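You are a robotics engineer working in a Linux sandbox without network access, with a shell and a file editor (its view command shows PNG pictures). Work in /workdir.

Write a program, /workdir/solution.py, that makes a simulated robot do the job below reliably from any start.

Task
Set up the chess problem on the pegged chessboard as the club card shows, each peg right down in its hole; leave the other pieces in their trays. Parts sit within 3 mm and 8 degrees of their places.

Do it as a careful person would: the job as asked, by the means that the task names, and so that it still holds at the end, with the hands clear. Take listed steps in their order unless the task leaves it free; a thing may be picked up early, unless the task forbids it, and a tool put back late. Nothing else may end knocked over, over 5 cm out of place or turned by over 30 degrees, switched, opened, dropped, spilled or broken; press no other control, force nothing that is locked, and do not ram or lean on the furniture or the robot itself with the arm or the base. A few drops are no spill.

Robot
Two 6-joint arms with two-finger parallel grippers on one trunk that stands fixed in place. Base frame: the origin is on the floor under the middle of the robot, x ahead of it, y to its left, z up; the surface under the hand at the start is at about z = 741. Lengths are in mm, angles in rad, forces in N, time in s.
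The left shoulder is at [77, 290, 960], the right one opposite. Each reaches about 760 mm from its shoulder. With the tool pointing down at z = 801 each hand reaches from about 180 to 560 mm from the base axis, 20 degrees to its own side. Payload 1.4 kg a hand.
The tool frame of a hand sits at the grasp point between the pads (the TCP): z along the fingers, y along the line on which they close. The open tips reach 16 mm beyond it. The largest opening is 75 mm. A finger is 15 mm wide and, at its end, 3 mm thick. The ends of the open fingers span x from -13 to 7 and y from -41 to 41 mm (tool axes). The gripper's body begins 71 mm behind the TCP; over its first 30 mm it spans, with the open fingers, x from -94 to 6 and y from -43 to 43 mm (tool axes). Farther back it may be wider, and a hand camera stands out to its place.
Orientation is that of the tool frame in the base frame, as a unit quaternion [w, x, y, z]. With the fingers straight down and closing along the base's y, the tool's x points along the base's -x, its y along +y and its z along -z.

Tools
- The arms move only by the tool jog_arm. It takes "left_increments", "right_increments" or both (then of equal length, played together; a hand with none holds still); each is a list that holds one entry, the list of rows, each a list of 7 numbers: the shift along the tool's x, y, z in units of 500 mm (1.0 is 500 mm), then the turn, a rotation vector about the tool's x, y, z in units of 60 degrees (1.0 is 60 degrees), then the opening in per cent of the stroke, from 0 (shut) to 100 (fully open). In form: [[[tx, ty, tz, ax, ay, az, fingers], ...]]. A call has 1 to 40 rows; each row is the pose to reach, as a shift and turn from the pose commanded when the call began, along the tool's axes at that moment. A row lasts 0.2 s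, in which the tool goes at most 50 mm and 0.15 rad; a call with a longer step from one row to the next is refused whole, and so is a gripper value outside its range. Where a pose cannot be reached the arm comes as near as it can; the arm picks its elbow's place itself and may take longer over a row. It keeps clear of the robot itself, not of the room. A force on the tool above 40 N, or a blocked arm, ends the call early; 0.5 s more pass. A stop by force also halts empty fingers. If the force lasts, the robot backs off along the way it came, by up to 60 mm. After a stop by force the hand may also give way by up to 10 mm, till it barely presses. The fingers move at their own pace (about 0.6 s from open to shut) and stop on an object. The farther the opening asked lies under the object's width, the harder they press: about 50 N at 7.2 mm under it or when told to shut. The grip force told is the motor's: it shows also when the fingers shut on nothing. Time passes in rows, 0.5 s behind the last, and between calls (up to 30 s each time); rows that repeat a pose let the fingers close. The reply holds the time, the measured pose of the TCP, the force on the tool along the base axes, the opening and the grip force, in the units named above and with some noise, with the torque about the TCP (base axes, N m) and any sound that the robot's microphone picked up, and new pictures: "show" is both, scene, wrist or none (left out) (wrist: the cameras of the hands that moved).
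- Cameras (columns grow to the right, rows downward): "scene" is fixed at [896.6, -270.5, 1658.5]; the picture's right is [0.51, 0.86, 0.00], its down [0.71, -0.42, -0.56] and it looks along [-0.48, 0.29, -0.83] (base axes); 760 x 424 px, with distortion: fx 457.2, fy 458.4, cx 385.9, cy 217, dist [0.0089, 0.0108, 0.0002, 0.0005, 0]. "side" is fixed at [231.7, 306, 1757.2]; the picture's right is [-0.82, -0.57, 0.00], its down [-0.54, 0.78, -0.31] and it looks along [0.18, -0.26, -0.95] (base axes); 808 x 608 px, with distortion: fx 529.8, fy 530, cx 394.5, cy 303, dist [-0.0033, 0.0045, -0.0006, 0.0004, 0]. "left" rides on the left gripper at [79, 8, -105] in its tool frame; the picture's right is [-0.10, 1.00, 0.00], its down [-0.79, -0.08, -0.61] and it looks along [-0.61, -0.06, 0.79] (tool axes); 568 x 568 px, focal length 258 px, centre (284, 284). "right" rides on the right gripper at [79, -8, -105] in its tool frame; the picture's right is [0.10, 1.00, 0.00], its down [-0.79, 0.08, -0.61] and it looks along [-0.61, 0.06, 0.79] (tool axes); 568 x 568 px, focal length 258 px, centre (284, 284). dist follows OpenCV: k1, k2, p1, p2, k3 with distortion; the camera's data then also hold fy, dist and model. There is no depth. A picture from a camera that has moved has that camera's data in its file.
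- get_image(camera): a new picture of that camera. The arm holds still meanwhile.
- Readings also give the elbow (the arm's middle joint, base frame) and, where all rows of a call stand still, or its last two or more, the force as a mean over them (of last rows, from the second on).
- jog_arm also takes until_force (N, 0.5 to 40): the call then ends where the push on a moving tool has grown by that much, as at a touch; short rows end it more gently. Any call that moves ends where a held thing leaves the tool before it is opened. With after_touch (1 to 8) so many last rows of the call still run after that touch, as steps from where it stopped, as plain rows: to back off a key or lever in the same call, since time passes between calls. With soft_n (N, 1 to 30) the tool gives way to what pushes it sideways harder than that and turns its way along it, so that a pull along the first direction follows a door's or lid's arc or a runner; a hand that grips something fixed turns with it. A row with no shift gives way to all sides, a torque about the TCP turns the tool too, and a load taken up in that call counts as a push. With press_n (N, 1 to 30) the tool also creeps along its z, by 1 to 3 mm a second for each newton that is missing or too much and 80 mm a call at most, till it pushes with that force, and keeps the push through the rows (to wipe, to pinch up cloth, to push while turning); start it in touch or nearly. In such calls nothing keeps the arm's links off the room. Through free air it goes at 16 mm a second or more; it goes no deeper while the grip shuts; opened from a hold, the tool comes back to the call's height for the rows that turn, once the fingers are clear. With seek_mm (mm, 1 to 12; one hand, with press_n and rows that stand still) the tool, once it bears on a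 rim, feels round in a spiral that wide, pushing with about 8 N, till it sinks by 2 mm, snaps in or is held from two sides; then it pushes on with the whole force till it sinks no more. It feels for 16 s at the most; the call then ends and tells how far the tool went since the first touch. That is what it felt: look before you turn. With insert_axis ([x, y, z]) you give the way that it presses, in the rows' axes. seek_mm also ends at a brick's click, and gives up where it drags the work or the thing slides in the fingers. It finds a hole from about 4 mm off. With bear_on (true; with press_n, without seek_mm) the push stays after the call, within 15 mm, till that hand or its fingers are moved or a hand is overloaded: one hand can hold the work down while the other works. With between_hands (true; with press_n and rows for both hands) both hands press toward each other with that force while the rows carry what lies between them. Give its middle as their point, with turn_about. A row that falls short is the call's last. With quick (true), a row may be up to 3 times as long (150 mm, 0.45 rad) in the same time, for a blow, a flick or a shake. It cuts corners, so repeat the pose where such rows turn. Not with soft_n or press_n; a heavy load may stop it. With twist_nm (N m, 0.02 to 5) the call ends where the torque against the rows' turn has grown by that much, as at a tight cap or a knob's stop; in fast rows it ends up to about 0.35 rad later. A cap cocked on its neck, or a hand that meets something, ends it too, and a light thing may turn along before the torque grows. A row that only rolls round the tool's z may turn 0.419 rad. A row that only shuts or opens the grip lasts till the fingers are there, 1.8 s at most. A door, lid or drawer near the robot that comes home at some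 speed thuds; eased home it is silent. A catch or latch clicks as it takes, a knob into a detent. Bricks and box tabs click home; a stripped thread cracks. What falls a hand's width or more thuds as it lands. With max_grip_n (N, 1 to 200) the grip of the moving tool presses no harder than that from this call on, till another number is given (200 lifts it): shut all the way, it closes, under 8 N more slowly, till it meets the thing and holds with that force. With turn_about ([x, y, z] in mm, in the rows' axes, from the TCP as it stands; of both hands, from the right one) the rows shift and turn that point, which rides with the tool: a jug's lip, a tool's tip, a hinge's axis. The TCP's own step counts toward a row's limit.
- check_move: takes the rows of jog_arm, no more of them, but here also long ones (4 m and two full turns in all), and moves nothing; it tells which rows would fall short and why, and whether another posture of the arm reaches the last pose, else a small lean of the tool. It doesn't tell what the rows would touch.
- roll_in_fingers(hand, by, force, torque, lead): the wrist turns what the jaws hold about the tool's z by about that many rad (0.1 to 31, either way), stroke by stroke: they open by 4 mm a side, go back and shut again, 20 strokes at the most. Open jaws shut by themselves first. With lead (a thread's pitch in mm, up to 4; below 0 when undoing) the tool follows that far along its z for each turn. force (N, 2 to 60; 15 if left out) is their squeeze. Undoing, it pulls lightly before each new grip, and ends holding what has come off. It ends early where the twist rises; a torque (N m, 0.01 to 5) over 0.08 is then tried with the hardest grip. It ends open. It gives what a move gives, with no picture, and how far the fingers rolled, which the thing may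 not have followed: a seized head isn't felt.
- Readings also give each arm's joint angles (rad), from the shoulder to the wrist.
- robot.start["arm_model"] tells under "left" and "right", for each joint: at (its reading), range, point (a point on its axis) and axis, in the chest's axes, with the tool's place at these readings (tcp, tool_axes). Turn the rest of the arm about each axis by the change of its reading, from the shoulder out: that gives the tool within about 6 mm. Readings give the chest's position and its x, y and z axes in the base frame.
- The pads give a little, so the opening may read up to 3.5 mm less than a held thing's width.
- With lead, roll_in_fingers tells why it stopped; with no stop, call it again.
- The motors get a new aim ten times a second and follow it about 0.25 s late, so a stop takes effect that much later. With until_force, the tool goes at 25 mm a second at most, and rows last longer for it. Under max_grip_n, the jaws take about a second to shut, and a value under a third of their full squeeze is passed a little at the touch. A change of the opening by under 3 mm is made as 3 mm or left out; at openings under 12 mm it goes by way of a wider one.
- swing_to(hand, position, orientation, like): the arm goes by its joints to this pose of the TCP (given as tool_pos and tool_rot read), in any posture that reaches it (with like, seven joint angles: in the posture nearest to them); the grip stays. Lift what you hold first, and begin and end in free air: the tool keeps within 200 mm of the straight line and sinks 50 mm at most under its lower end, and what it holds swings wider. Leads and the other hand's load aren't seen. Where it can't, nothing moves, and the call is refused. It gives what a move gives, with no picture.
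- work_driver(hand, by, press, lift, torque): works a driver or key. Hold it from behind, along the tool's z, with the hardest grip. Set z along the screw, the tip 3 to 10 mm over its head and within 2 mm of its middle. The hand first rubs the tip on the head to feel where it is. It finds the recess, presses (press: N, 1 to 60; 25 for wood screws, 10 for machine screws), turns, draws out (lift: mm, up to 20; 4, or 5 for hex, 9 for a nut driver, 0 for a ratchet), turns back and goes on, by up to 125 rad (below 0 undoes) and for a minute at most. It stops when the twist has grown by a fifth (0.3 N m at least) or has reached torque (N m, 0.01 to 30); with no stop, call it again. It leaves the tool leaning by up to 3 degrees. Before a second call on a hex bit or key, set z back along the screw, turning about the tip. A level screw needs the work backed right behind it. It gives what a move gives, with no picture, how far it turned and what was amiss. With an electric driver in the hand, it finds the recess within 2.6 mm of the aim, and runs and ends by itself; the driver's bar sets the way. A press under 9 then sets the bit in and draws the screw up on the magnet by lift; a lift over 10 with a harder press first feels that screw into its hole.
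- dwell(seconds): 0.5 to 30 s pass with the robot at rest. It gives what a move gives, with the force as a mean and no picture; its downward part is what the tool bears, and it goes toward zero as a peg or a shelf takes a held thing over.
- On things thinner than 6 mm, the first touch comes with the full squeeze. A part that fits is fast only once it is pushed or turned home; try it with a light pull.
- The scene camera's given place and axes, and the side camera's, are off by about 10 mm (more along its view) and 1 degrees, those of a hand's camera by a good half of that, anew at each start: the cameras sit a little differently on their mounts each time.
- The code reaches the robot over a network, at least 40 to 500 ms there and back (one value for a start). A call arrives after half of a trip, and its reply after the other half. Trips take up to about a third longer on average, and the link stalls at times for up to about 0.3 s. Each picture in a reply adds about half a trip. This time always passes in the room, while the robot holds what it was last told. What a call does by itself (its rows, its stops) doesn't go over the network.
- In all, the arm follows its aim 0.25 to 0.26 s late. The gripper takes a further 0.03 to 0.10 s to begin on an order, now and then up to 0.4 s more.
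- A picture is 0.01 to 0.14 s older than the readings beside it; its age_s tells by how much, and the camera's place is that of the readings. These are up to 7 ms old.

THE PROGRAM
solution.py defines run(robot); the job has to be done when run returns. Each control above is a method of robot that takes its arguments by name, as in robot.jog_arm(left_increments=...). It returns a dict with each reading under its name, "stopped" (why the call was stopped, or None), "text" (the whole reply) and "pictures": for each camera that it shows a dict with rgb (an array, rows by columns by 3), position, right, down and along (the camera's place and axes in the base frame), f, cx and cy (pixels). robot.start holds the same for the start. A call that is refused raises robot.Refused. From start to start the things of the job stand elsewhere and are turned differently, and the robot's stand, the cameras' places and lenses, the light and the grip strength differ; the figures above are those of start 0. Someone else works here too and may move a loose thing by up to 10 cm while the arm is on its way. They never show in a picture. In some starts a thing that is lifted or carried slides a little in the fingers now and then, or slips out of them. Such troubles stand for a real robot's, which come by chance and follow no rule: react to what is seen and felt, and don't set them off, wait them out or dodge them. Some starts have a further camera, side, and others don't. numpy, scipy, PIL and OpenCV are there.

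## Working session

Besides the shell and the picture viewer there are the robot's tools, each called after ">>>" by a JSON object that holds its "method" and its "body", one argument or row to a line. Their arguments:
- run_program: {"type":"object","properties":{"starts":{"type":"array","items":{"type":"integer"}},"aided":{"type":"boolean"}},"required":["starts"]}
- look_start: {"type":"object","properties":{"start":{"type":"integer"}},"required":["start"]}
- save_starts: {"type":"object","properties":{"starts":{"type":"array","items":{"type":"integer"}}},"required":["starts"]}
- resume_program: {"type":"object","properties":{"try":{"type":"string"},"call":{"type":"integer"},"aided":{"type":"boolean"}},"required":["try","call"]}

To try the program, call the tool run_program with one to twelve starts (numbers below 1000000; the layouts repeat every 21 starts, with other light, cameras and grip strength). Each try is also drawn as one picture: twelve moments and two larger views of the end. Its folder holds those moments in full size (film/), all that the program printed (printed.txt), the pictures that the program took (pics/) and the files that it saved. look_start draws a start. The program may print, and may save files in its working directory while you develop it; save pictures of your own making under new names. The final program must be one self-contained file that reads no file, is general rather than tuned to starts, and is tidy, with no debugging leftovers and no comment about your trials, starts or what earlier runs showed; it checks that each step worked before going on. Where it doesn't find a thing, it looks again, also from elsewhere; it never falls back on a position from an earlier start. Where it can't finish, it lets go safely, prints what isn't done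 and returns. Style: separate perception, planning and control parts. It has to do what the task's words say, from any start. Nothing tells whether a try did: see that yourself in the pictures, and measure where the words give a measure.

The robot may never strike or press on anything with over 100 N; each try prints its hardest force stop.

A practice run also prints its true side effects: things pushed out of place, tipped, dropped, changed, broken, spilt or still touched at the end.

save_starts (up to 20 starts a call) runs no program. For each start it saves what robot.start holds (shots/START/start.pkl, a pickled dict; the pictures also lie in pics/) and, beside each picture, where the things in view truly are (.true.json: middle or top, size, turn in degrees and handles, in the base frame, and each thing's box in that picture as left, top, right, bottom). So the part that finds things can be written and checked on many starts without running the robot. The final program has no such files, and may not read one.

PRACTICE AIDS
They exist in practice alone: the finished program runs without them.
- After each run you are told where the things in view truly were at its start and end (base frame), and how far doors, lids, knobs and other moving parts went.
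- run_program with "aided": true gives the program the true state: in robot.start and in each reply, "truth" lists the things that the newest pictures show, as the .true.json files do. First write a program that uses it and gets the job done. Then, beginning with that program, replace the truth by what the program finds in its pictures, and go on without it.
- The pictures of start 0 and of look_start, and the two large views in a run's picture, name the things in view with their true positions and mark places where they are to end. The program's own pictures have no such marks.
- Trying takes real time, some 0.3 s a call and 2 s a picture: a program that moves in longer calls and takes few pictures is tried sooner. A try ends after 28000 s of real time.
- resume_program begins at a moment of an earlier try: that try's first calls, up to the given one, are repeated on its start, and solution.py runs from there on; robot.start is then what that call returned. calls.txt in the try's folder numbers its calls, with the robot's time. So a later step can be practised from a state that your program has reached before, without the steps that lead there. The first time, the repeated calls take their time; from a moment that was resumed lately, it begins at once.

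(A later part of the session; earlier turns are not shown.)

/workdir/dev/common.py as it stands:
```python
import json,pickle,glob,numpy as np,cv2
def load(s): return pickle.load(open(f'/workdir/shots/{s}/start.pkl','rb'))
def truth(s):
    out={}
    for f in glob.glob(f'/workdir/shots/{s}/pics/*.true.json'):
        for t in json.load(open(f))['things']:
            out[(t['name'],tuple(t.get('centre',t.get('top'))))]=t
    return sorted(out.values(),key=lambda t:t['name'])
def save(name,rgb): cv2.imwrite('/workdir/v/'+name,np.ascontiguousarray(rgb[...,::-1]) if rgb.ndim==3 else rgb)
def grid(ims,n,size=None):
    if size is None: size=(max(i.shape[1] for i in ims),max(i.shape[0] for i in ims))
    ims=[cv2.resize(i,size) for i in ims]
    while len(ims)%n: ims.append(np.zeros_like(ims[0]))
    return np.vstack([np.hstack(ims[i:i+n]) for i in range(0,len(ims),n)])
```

```bash
cd /workdir/dev; python3 -c "
from common import *
for t in truth(2):
    if 'size' not in t: print(t)
for s in list(range(23)):
    st=load(s)
    print('---',s,st['chest position'],st['left_tool_pos'],st['right_tool_pos'],len(st['pictures']),st['pictures']['scene']['position'],st['pictures']['scene']['rgb'].shape,st['pictures']['left']['f'])
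    print('   ',' | '.join('%s %d,%d,%d y%s t%s'%(t['name'].replace('pegged ','').replace('white ','W').replace('black ','B').replace('chessmen ',''),*t['centre'],t.get('yaw'),t.get('tilt')) for t in truth(s)).replace('.0',''))
save('scenes.png',grid([load(s)['pictures']['scene']['rgb'] for s in range(8)],2))
save('sides.png',grid([load(s)['pictures']['side']['rgb'] for s in range(1,7)],2))
"
```

```text
{'name': 'sandwich press plate', 'centre': [624.0, -639.0, 1003.0], 'handles': [[609.0, -480.0, 995.0]], 'moves': 'turns', 'axis': [1.0, 0.09, 0.0], 'pivot': [637.0, -779.0, 981.0], 'now': -0.0, 'shut_open': [0.0, 100.0]}
--- 0 [-0.1, -0.1, 960.0] [310.8, 122.8, 965.6] [314.9, -110.2, 989.7] 4 [ 896.6 -270.5 1658.5] (424, 760, 3) 257.8
    Btray 530,-276,750 y-96 t0 | Bking 469,-370,755 y86 t93 | Bknight 529,-336,773 y-96 t0 | Bpawn 417,-161,766 y-15 t0 | Bpawn 479,-165,766 y38 t0 | Bqueen 466,-269,778 y-96 t0 | Brook 460,-329,771 y-96 t0 | chessboard 575,14,752 y-97 t0 | Wtray 595,361,750 y-96 t0 | Wking 462,329,755 y175 t93 | Wknight 650,414,754 y12 t97 | Wpawn 475,387,766 y138 t0 | Wqueen 588,237,758 y168 t85 | Wrook 536,427,771 y-96 t0
--- 1 [0.0, 0.2, 960.0] [340.9, 198.3, 973.2] [302.3, -140.8, 1010.5] 4 [1076.6 -267.1 1568.2] (424, 760, 3) 257.8
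    Btray 554,-295,758 y-87 t0 | Bking 649,-324,763 y79 t93 | Bknight 562,-355,781 y-87 t0 | Bpawn 479,-411,774 y172 t0 | Bpawn 505,-193,774 y-107 t0 | Bqueen 489,-298,787 y-87 t0 | Brook 492,-358,780 y-87 t0 | chessboard 560,30,761 y-90 t0 | Wtray 525,345,758 y-87 t0 | Wbishop 527,405,783 y-87 t0 | Wking 387,292,766 y85 t86 | Wknight 588,371,762 y5 t97 | Wpawn 402,398,774 y75 t0 | Wqueen 479,219,766 y-163 t97 | Wrook 457,401,780 y-87 t0
--- 2 [-0.1, 0.1, 960.1] [183.0, 528.3, 973.0] [307.5, -372.9, 968.8] 4 [ 188.2 -345.2 1744.1] (424, 760, 3) 257.8
    Btray 561,-120,758 y-85 t0 | Bking 542,-225,763 y-96 t93 | Bknight 572,-179,781 y-85 t0 | Bpawn 440,-62,774 y-83 t0 | Bpawn 607,-73,774 y-28 t0 | Bqueen 496,-126,787 y-85 t0 | Brook 434,-13,766 y-126 t79 | chessboard 521,187,761 y-84 t0 | sandwich press plate 624,-639,1003 yNone tNone | Wtray 502,517,758 y-85 t0 | Wbishop 501,577,783 y-85 t0 | Wking 449,652,764 y-178 t110 | Wknight 502,419,768 y-146 t71 | Wpawn 388,486,774 y88 t0 | Wqueen 599,501,764 y53 t92 | Wrook 431,571,780 y-85 t0
--- 3 [0.0, 0.1, 960.0] [289.7, 164.4, 1018.9] [278.0, -438.6, 967.6] 4 [  77.   727.3 1929.9] (424, 760, 3) 257.8
    Btray 591,-244,753 y-84 t0 | Bking 661,-283,758 y-52 t93 | Bknight 602,-303,776 y-84 t0 | Bpawn 461,-345,769 y177 t0 | Bpawn 633,-184,769 y-44 t0 | Bqueen 526,-250,782 y-84 t0 | Brook 508,-354,759 y70 t92 | empty can 60,-659,962 y-174 t0 | empty can -24,-668,962 y-174 t0 | chessboard 540,72,756 y9 t0 | sandwich press switch 538,-660,933 yNone tNone | Wking 462,387,786 y-84 t0 | Wknight 586,301,757 y84 t97 | Wpawn 405,427,769 y51 t0 | Wqueen 578,348,759 y-174 t92 | Wrook 456,446,775 y-84 t0
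--- 4 [-0.0, 0.1, 960.2] [335.3, 207.6, 965.6] [319.5, -101.9, 965.6] 4 [1151.5 -142.5 1445.7] (424, 760, 3) 257.8
    Btray 566,-181,750 y-85 t0 | Bking 571,-181,783 y140 t0 | Bknight 576,-240,773 y-85 t0 | Bpawn 435,-302,766 y-99 t0 | Bpawn 640,-168,766 y-112 t0 | Bqueen 501,-187,778 y-85 t0 | Brook 473,-295,758 y10 t82 | chessboard 518,131,752 y-167 t0 | Wtray 510,456,750 y-85 t0 | Wbishop 510,517,775 y-85 t0 | Wking 397,465,755 y-12 t93 | Wknight 508,355,754 y-85 t97 | Wpawn 406,383,766 y-54 t0 | Wqueen 608,388,755 y-66 t92 | Wrook 440,511,771 y-85 t0
--- 5 [-0.1, 0.0, 960.0] [266.0, 587.2, 956.4] [292.2, -407.9, 953.9] 4 [ 323.6  685.2 1678.8] (424, 760, 3) 257.8
    Bking 632,-170,745 y-38 t93 | Bknight 576,-232,764 y-92 t0 | Bpawn 442,-250,757 y124 t0 | Bpawn 562,-282,757 y91 t0 | Bqueen 508,-170,769 y-92 t0 | Brook 468,-99,746 y177 t92 | empty can -8,-514,950 y178 t0 | empty can -93,-511,950 y178 t0 | chessboard 567,154,743 y173 t0 | Wtray 594,468,741 y-92 t0 | Wbishop 601,527,766 y-92 t0 | Wking 456,514,748 y118 t86 | Wknight 638,532,751 y-112 t68 | Wpawn 487,460,757 y69 t0 | Wqueen 668,445,746 y170 t92 | Wrook 531,530,762 y-92 t0
--- 6 [0.1, -0.1, 960.0] [331.0, 215.9, 992.2] [324.5, -83.0, 960.9] 4 [ 880.2 -357.2 1645.3] (424, 760, 3) 257.8
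    Btray 530,-231,746 y-94 t0 | Bking 613,-230,751 y-3 t93 | Bknight 530,-291,769 y-94 t0 | Bpawn 410,-125,762 y178 t0 | Bpawn 525,-349,762 y-43 t0 | Bqueen 465,-226,774 y-94 t0 | Brook 437,-339,751 y74 t92 | chessboard 539,88,748 y-90 t0 | Wtray 575,407,746 y-94 t0 | Wbishop 585,467,771 y-94 t0 | Wking 510,412,779 y-94 t0 | Wknight 533,306,750 y95 t97 | Wpawn 475,499,762 y62 t0 | Wqueen 667,303,751 y121 t92 | Wrook 515,472,767 y-94 t0
--- 7 [0.1, 0.2, 960.1] [252.8, 101.2, 1022.2] [333.5, -209.0, 966.5] 4 [ 332.5 -539.6 1691.6] (424, 760, 3) 257.8
    Btray 602,-299,751 y-86 t0 | Bking 691,-198,756 y-122 t93 | Bknight 612,-359,774 y-86 t0 | Bpawn 469,-231,767 y-69 t0 | Bpawn 548,-421,767 y69 t0 | Bqueen 538,-304,780 y-86 t0 | Brook 477,-418,759 y-102 t80 | chessboard 572,12,754 y-84 t0 | Wking 422,384,757 y-127 t92 | Wknight 519,218,759 y-164 t107 | Wpawn 428,297,756 y104 t100 | Wqueen 630,328,757 y-88 t92 | Wrook 486,394,773 y-86 t0
--- 8 [0.2, 0.0, 959.9] [258.2, 461.1, 1006.5] [305.3, -134.7, 970.0] 4 [ 923.9 -456.  1628.2] (424, 760, 3) 257.8
    Btray 574,-259,755 y-91 t0 | Bking 677,-224,760 y163 t93 | Bknight 578,-319,778 y-91 t0 | Bpawn 430,-370,771 y135 t0 | Bpawn 523,-358,771 y38 t0 | Bqueen 509,-258,784 y-91 t0 | Brook 470,-428,756 y-14 t92 | Bplayer clock key 135,809,793 yNone tNone | chessboard 562,47,758 y-83 t0 | Wtray 586,381,755 y-91 t0 | Wbishop 593,441,780 y-91 t0 | Wking 477,445,760 y3 t93 | Wknight 638,368,759 y37 t97 | Wpawn 472,375,771 y152 t0 | Wqueen 548,282,760 y-88 t92 | Wrook 523,442,777 y-91 t0
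--- 9 [0.0, -0.1, 959.9] [358.1, 249.0, 969.2] [289.9, -418.1, 967.2] 4 [ 908.8 -242.3 1734.9] (424, 760, 3) 257.8
    Bking 648,-150,759 y134 t93 | Bpawn 451,-88,770 y-47 t0 | Bpawn 619,-100,770 y-26 t0 | Bqueen 510,-194,783 y-86 t0 | Brook 445,-300,760 y-9 t92 | empty can 30,-587,963 y-176 t0 | empty can -55,-592,963 y-176 t0 | chessboard 565,155,757 y-86 t0 | sandwich press switch 507,-604,934 yNone tNone | Wtray 532,464,754 y-86 t0 | Wbishop 533,524,779 y-86 t0 | Wking 467,460,787 y-86 t0 | Wknight 549,601,761 y4 t116 | Wpawn 407,380,759 y-132 t100 | Wqueen 478,354,760 y-75 t92 | Wrook 463,520,776 y-86 t0
--- 10 [0.1, -0.2, 959.9] [302.4, 139.0, 1022.7] [279.0, -436.6, 952.8] 4 [ 268.3  793.5 1414.4] (424, 760, 3) 257.8
    Btray 606,-243,739 y-85 t0 | Bking 653,-241,744 y1 t93 | Bknight 617,-302,762 y-85 t0 | Bpawn 509,-136,755 y110 t0 | Bpawn 642,-351,755 y-28 t0 | Bqueen 541,-249,768 y-85 t0 | Brook 487,-195,745 y12 t92 | cookery book 241,-704,598 y-175 t0 | empty can 72,-654,948 y-175 t0 | chessboard 565,89,742 y-84 t0 | sandwich press switch 549,-659,919 yNone tNone | Wking 482,389,772 y-85 t0 | Wknight 615,326,743 y39 t97 | Wpawn 436,440,755 y148 t0 | Wqueen 557,335,768 y-85 t0 | Wrook 476,448,761 y-85 t0
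--- 11 [-0.1, -0.0, 959.9] [224.6, 501.7, 1019.0] [288.0, -418.8, 989.6] 4 [ 282.2  692.7 1626. ] (424, 760, 3) 257.8
    Bking 551,-32,757 y-114 t108 | Bpawn 436,-98,767 y-127 t0 | Bpawn 557,-282,767 y158 t0 | Bqueen 504,-174,779 y-87 t0 | Brook 490,-281,756 y-160 t92 | empty can 22,-564,960 y-177 t0 | empty can -63,-569,960 y-177 t0 | chessboard 541,151,753 y-94 t0 | sandwich press switch 499,-584,930 yNone tNone | Wtray 530,469,751 y-87 t0 | Wbishop 531,529,776 y-87 t0 | Wking 396,526,759 y-60 t85 | Wknight 638,421,755 y157 t97 | Wpawn 402,480,767 y80 t0 | Wqueen 538,410,779 y-87 t0 | Wrook 461,525,772 y-87 t0
--- 12 [0.0, -0.1, 960.0] [220.7, 507.6, 973.3] [289.4, -412.1, 972.2] 4 [ 130.2  741.9 1661. ] (424, 760, 3) 257.8
    Bking 701,-191,762 y148 t93 | Bpawn 488,-65,774 y-5 t0 | Bpawn 586,-335,757 y28 t100 | Bqueen 547,-163,786 y-83 t0 | Brook 554,-284,766 y176 t78 | cookery book 259,-625,616 y-173 t0 | empty can 4,-590,967 y-173 t0 | chessboard 561,154,760 y-79 t0 | sandwich press switch 566,-572,937 yNone tNone | Wtray 536,481,758 y-83 t0 | Wbishop 534,541,783 y-83 t0 | Wking 441,609,763 y-165 t110 | Wknight 612,417,762 y-133 t97 | Wpawn 407,480,762 y96 t100 | Wqueen 605,507,763 y101 t92 | Wrook 464,532,779 y-83 t0
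--- 13 [-0.1, 0.1, 960.2] [289.6, 421.7, 956.3] [335.5, -208.2, 956.8] 4 [1101.9  -98.1 1625.6] (424, 760, 3) 257.8
    Btray 551,-390,742 y-94 t0 | Bking 630,-448,747 y21 t93 | Bknight 552,-450,765 y-94 t0 | Bpawn 447,-500,758 y-23 t0 | Bpawn 539,-507,758 y137 t0 | Bqueen 486,-385,771 y-94 t0 | Brook 409,-477,750 y-74 t80 | Bplayer clock key 171,701,780 yNone tNone | clock reset key 116,705,777 yNone tNone | chessboard 563,-57,745 y-102 t0 | Wbishop 608,308,767 y-94 t0 | Wking 465,182,747 y-133 t92 | Wknight 558,140,746 y-72 t97 | Wpawn 471,270,747 y70 t100 | Wqueen 694,179,748 y-25 t92 | Wrook 538,313,764 y-94 t0
--- 14 [0.1, -0.0, 960.0] [311.6, 122.9, 984.2] [265.2, -455.6, 959.4] 4 [ 340.4 -782.1 1435.4] (424, 760, 3) 257.8
    Btray 573,-275,746 y-85 t0 | Bking 556,-412,753 y-109 t109 | Bknight 583,-335,769 y-85 t0 | Bpawn 503,-221,764 y-85 t0 | Bpawn 519,-401,762 y7 t0 | Bqueen 508,-281,774 y-85 t0 | Brook 513,-340,767 y-85 t0 | chessboard 559,34,748 y-86 t0 | sandwich press switch 512,-691,925 yNone tNone | Wtray 519,363,746 y-85 t0 | Wbishop 519,423,771 y-85 t0 | Wking 455,357,779 y-85 t0 | Wknight 602,344,750 y154 t97 | Wpawn 404,351,762 y171 t0 | Wqueen 607,420,751 y113 t92 | Wrook 450,417,767 y-85 t0
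--- 15 [0.1, -0.1, 960.0] [290.6, 161.0, 1027.3] [273.8, -443.6, 954.3] 4 [1055.7  106.8 1628.9] (424, 760, 3) 257.8
    Btray 563,-241,740 y-86 t0 | Bking 532,-382,746 y6 t110 | Bknight 573,-300,763 y-86 t0 | Bpawn 459,-135,756 y-141 t0 | Bpawn 547,-129,747 y-173 t84 | Bqueen 499,-246,768 y-86 t0 | Brook 451,-343,746 y90 t92 | empty can 21,-641,949 y-176 t0 | chessboard 541,74,742 y-92 t0 | sandwich press switch 498,-656,919 yNone tNone | Wtray 517,397,740 y-86 t0 | Wking 393,416,748 y72 t86 | Wknight 573,473,744 y-119 t97 | Wpawn 390,336,745 y75 t100 | Wqueen 475,272,747 y-11 t87 | Wrook 448,452,761 y-86 t0
--- 16 [-0.1, -0.1, 959.8] [298.6, 147.7, 1017.4] [271.9, -445.1, 963.8] 4 [1115.4  550.4 1394.3] (424, 760, 3) 257.8
    Btray 571,-254,752 y-87 t0 | Bking 532,-154,757 y-89 t93 | Bknight 579,-313,775 y-87 t0 | Bpawn 430,-345,768 y-36 t0 | Bpawn 563,-435,751 y1 t100 | Bqueen 506,-257,780 y-87 t0 | Brook 465,-153,757 y87 t92 | empty can 20,-641,961 y-177 t0 | empty can -65,-646,961 y-177 t0 | chessboard 574,77,754 y-89 t0 | sandwich press switch 496,-667,931 yNone tNone | Wking 406,472,757 y-47 t93 | Wknight 605,356,756 y29 t97 | Wpawn 435,370,768 y69 t0 | Wqueen 521,278,757 y-104 t92 | Wrook 471,442,773 y-87 t0
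--- 17 [-0.1, 0.1, 960.1] [266.8, 292.5, 961.8] [302.2, -386.2, 960.1] 4 [ -26.8 1130.9 1574.1] (424, 760, 3) 257.8
    Bking 625,-216,755 y-58 t86 | Bknight 569,-204,770 y-86 t0 | Bpawn 442,-85,763 y-109 t0 | Bpawn 629,-73,763 y-51 t0 | Bqueen 495,-149,776 y-86 t0 | Brook 463,-256,753 y-113 t92 | empty can 15,-543,956 y-176 t0 | empty can -70,-548,956 y-176 t0 | chessboard 526,165,750 y-78 t0 | sandwich press switch 492,-559,927 yNone tNone | Wtray 516,494,747 y-86 t0 | Wking 394,460,752 y-40 t93 | Wknight 584,480,751 y10 t97 | Wpawn 397,530,763 y134 t0 | Wqueen 566,556,753 y32 t92 | Wrook 448,549,769 y-86 t0
--- 18 [-0.1, -0.0, 960.0] [259.0, 467.6, 962.9] [318.8, -98.8, 963.2] 4 [  52.4 -576.4 1956. ] (424, 760, 3) 257.8
    Btray 565,-260,748 y-93 t0 | Bking 531,-127,756 y-52 t73 | Bknight 567,-321,771 y-93 t0 | Bpawn 437,-361,764 y-88 t0 | Bpawn 582,-372,764 y38 t0 | Bqueen 500,-257,777 y-93 t0 | Brook 497,-317,770 y-93 t0 | chess clock 111,827,752 y177 t0 | chessboard 577,71,751 y-99 t0 | Wtray 601,379,748 y-93 t0 | Wbishop 610,438,773 y-93 t0 | Wking 536,382,781 y-93 t0 | Wknight 663,410,752 y94 t97 | Wpawn 467,316,753 y38 t100 | Wqueen 565,266,754 y-77 t92 | Wrook 540,442,770 y-93 t0
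--- 19 [-0.2, 0.0, 959.9] [221.9, 505.2, 1017.1] [291.0, -414.2, 964.0] 4 [ 155.6 1034.7 1739.4] (424, 760, 3) 257.8
    Btray 563,-191,754 y-92 t0 | Bking 547,-293,758 y-103 t93 | Bknight 565,-252,777 y-92 t0 | Bpawn 494,-74,770 y-89 t0 | Bpawn 535,-23,753 y178 t100 | Bqueen 498,-189,782 y-92 t0 | Brook 426,-311,763 y-4 t94 | empty can -21,-529,963 y178 t0 | chessboard 585,133,756 y-94 t0 | sandwich press plate 557,-714,998 yNone tNone | sandwich press switch 452,-596,933 yNone tNone | Wking 468,423,758 y-34 t93 | Wknight 669,493,758 y-19 t97 | Wpawn 457,475,758 y106 t100 | Wqueen 558,341,759 y-73 t92 | Wrook 524,511,775 y-92 t0
--- 20 [0.1, 0.1, 960.1] [277.3, 436.3, 987.6] [324.5, -223.6, 969.8] 4 [ 688.4  643.6 1539.1] (424, 760, 3) 257.8
    Btray 566,-317,755 y-89 t0 | Bking 656,-251,760 y-74 t93 | Bknight 571,-377,778 y-89 t0 | Bpawn 455,-198,771 y-172 t0 | Bpawn 568,-419,771 y-54 t0 | Bqueen 501,-318,784 y-89 t0 | Brook 501,-378,777 y-89 t0 | chessboard 583,-7,758 y-87 t0 | Wtray 560,323,755 y-89 t0 | Wbishop 565,383,780 y-89 t0 | Wking 445,340,760 y178 t93 | Wknight 628,242,759 y171 t97 | Wpawn 448,246,771 y138 t0 | Wqueen 541,181,760 y138 t77 | Wrook 495,382,777 y-89 t0
--- 21 [-0.1, 0.1, 960.1] [365.6, 224.6, 968.7] [269.0, -448.6, 1001.9] 4 [1224.8   93.7 1473.5] (424, 760, 3) 257.8
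    Bking 469,-370,758 y86 t93 | Bknight 529,-336,776 y-96 t0 | Bpawn 417,-161,769 y-15 t0 | Bpawn 479,-165,769 y38 t0 | Bqueen 466,-269,781 y-96 t0 | Brook 460,-329,774 y-96 t0 | empty can -73,-577,962 y174 t0 | chessboard 575,14,755 y-97 t0 | sandwich press switch 395,-673,932 yNone tNone | Wtray 595,361,753 y-96 t0 | Wbishop 606,420,778 y-96 t0 | Wking 462,330,758 y175 t93 | Wknight 650,414,757 y12 t97 | Wpawn 475,387,769 y138 t0 | Wqueen 588,237,761 y168 t85 | Wrook 536,427,774 y-96 t0
--- 22 [-0.1, -0.0, 960.0] [304.9, 135.1, 959.0] [268.4, -454.0, 958.5] 4 [ 905.7  482.5 1572.4] (424, 760, 3) 257.8
    Btray 554,-295,744 y-87 t0 | Bking 649,-324,749 y79 t93 | Bknight 562,-355,767 y-87 t0 | Bpawn 479,-411,760 y172 t0 | Bpawn 505,-193,760 y-107 t0 | Bqueen 489,-298,773 y-87 t0 | Brook 492,-358,766 y-87 t0 | empty can 1,-680,953 y-177 t0 | chessboard 560,30,747 y-90 t0 | sandwich press switch 478,-708,923 yNone tNone | Wtray 525,345,744 y-87 t0 | Wking 387,292,752 y85 t86 | Wknight 588,371,748 y5 t97 | Wpawn 402,398,760 y75 t0 | Wqueen 479,219,752 y-163 t97 | Wrook 457,401,766 y-87 t0
```

View /workdir/v/scenes.png

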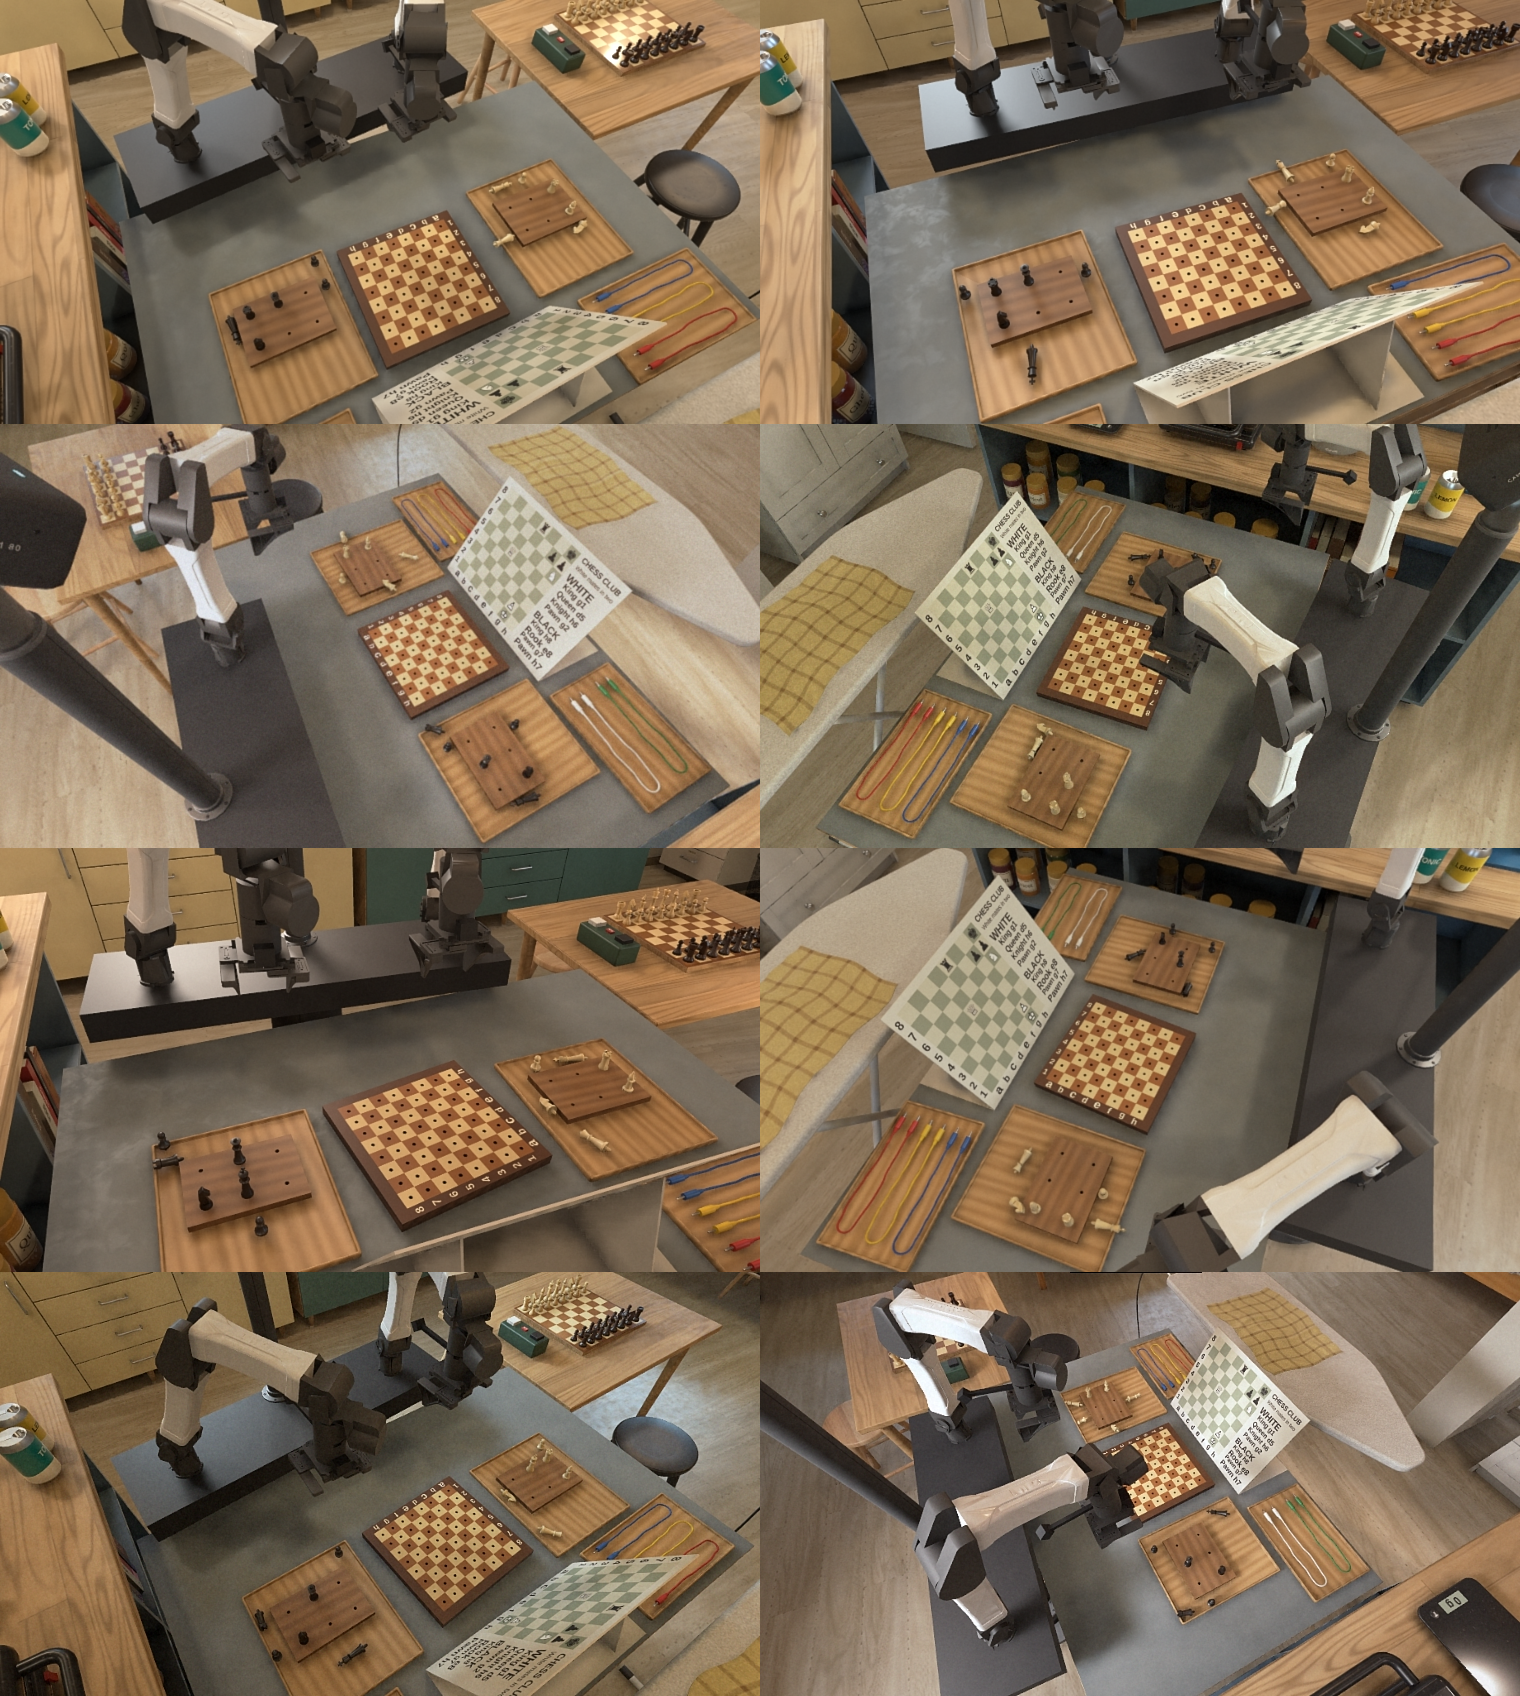

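View /workdir/v/sides.png

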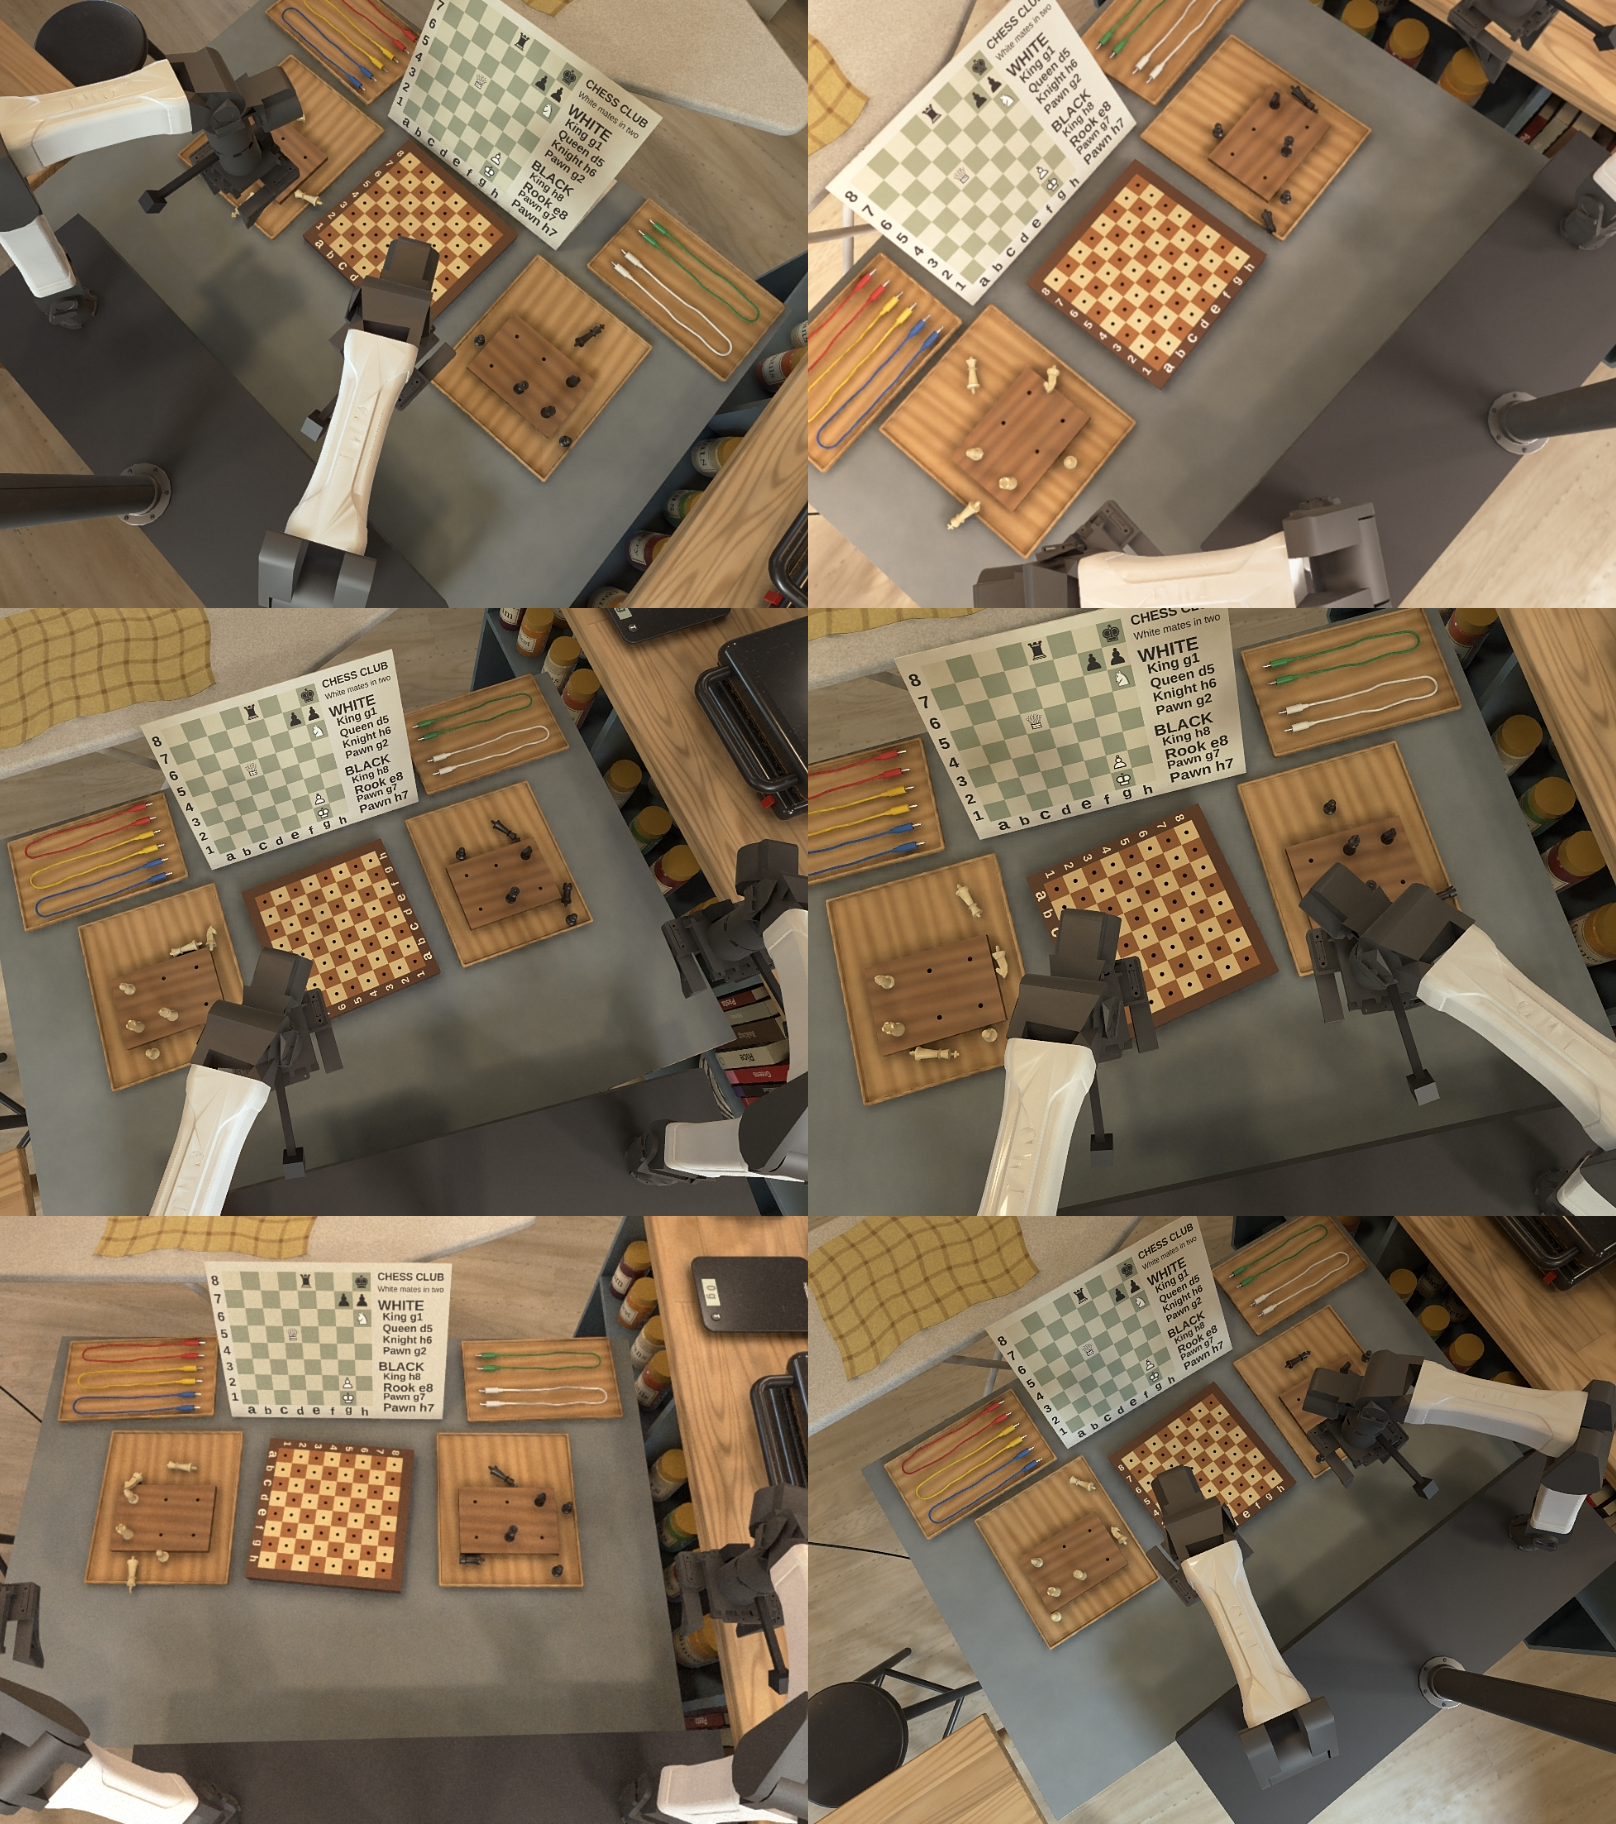

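```bash
cd /workdir/dev; cat >> common.py <<'E'
def proj(p,X):
    X=np.asarray(X,float); d=X-np.array(p['position'])
    x=d@np.array(p['right']);y=d@np.array(p['down']);z=d@np.array(p['along'])
    x=x/z;y=y/z
    if 'dist' in p:
        k1,k2,p1,p2,k3=p['dist'];r=x*x+y*y;g=1+k1*r+k2*r*r+k3*r**3
        x,y=x*g+2*p1*x*y+p2*(r+2*x*x),y*g+p1*(r+2*y*y)+2*p2*x*y
    return np.stack([p['cx']+p['f']*x,p['cy']+p.get('fy',p['f'])*y],-1)
def ortho(p,x0,x1,y0,y1,z,res):
    xs=np.arange(x1,x0,-res);ys=np.arange(y1,y0,-res)
    X=np.stack(list(np.meshgrid(xs,ys,indexing='ij'))+[np.full((len(xs),len(ys)),z)],-1)
    uv=proj(p,X).astype(np.float32)
    return cv2.remap(p['rgb'],uv[...,0],uv[...,1],cv2.INTER_CUBIC)
E
python3 -c "
from common import *
ims=[]
for s in range(7,21):
    st=load(s); b=[t for t in truth(s) if t['name']=='pegged chessboard'][0]
    p=st['pictures'].get('side',st['pictures']['scene'])
    im=ortho(p,340,1150,b['centre'][1]-520,b['centre'][1]+520,b['centre'][2],2.1)
    cv2.putText(im,str(s),(5,20),0,0.7,(255,0,0),2)
    ims.append(im)
save('o.png',grid(ims,4))
print([len(load(s)['pictures']) for s in range(40)])
print([[t['yaw'] for t in truth(s) if t['name']=='pegged chessboard'][0] for s in range(40)])
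save('w.png',grid([load(s)['pictures'][c]['rgb'] for s in (0,2,5) for c in ('left','right')],3))
"
```

```text
[4, 4, 4, 4, 4, 4, 4, 4, 4, 4, 4, 4, 4, 4, 4, 4, 4, 4, 4, 4, 4, 4, 4, 4, 4, 4, 4, 4, 4, 4, 4, 4, 4, 4, 4, 4, 4, 4, 4, 4]
[-97.0, -90.0, -84.0, 9.0, -167.0, 173.0, -90.0, -84.0, -83.0, -86.0, -84.0, -94.0, -79.0, -102.0, -86.0, -92.0, -89.0, -78.0, -99.0, -94.0, -87.0, -97.0, -90.0, -84.0, 9.0, -167.0, 173.0, -90.0, -84.0, -83.0, -86.0, -84.0, -94.0, -79.0, -102.0, -86.0, -92.0, -89.0, -78.0, -99.0]
```

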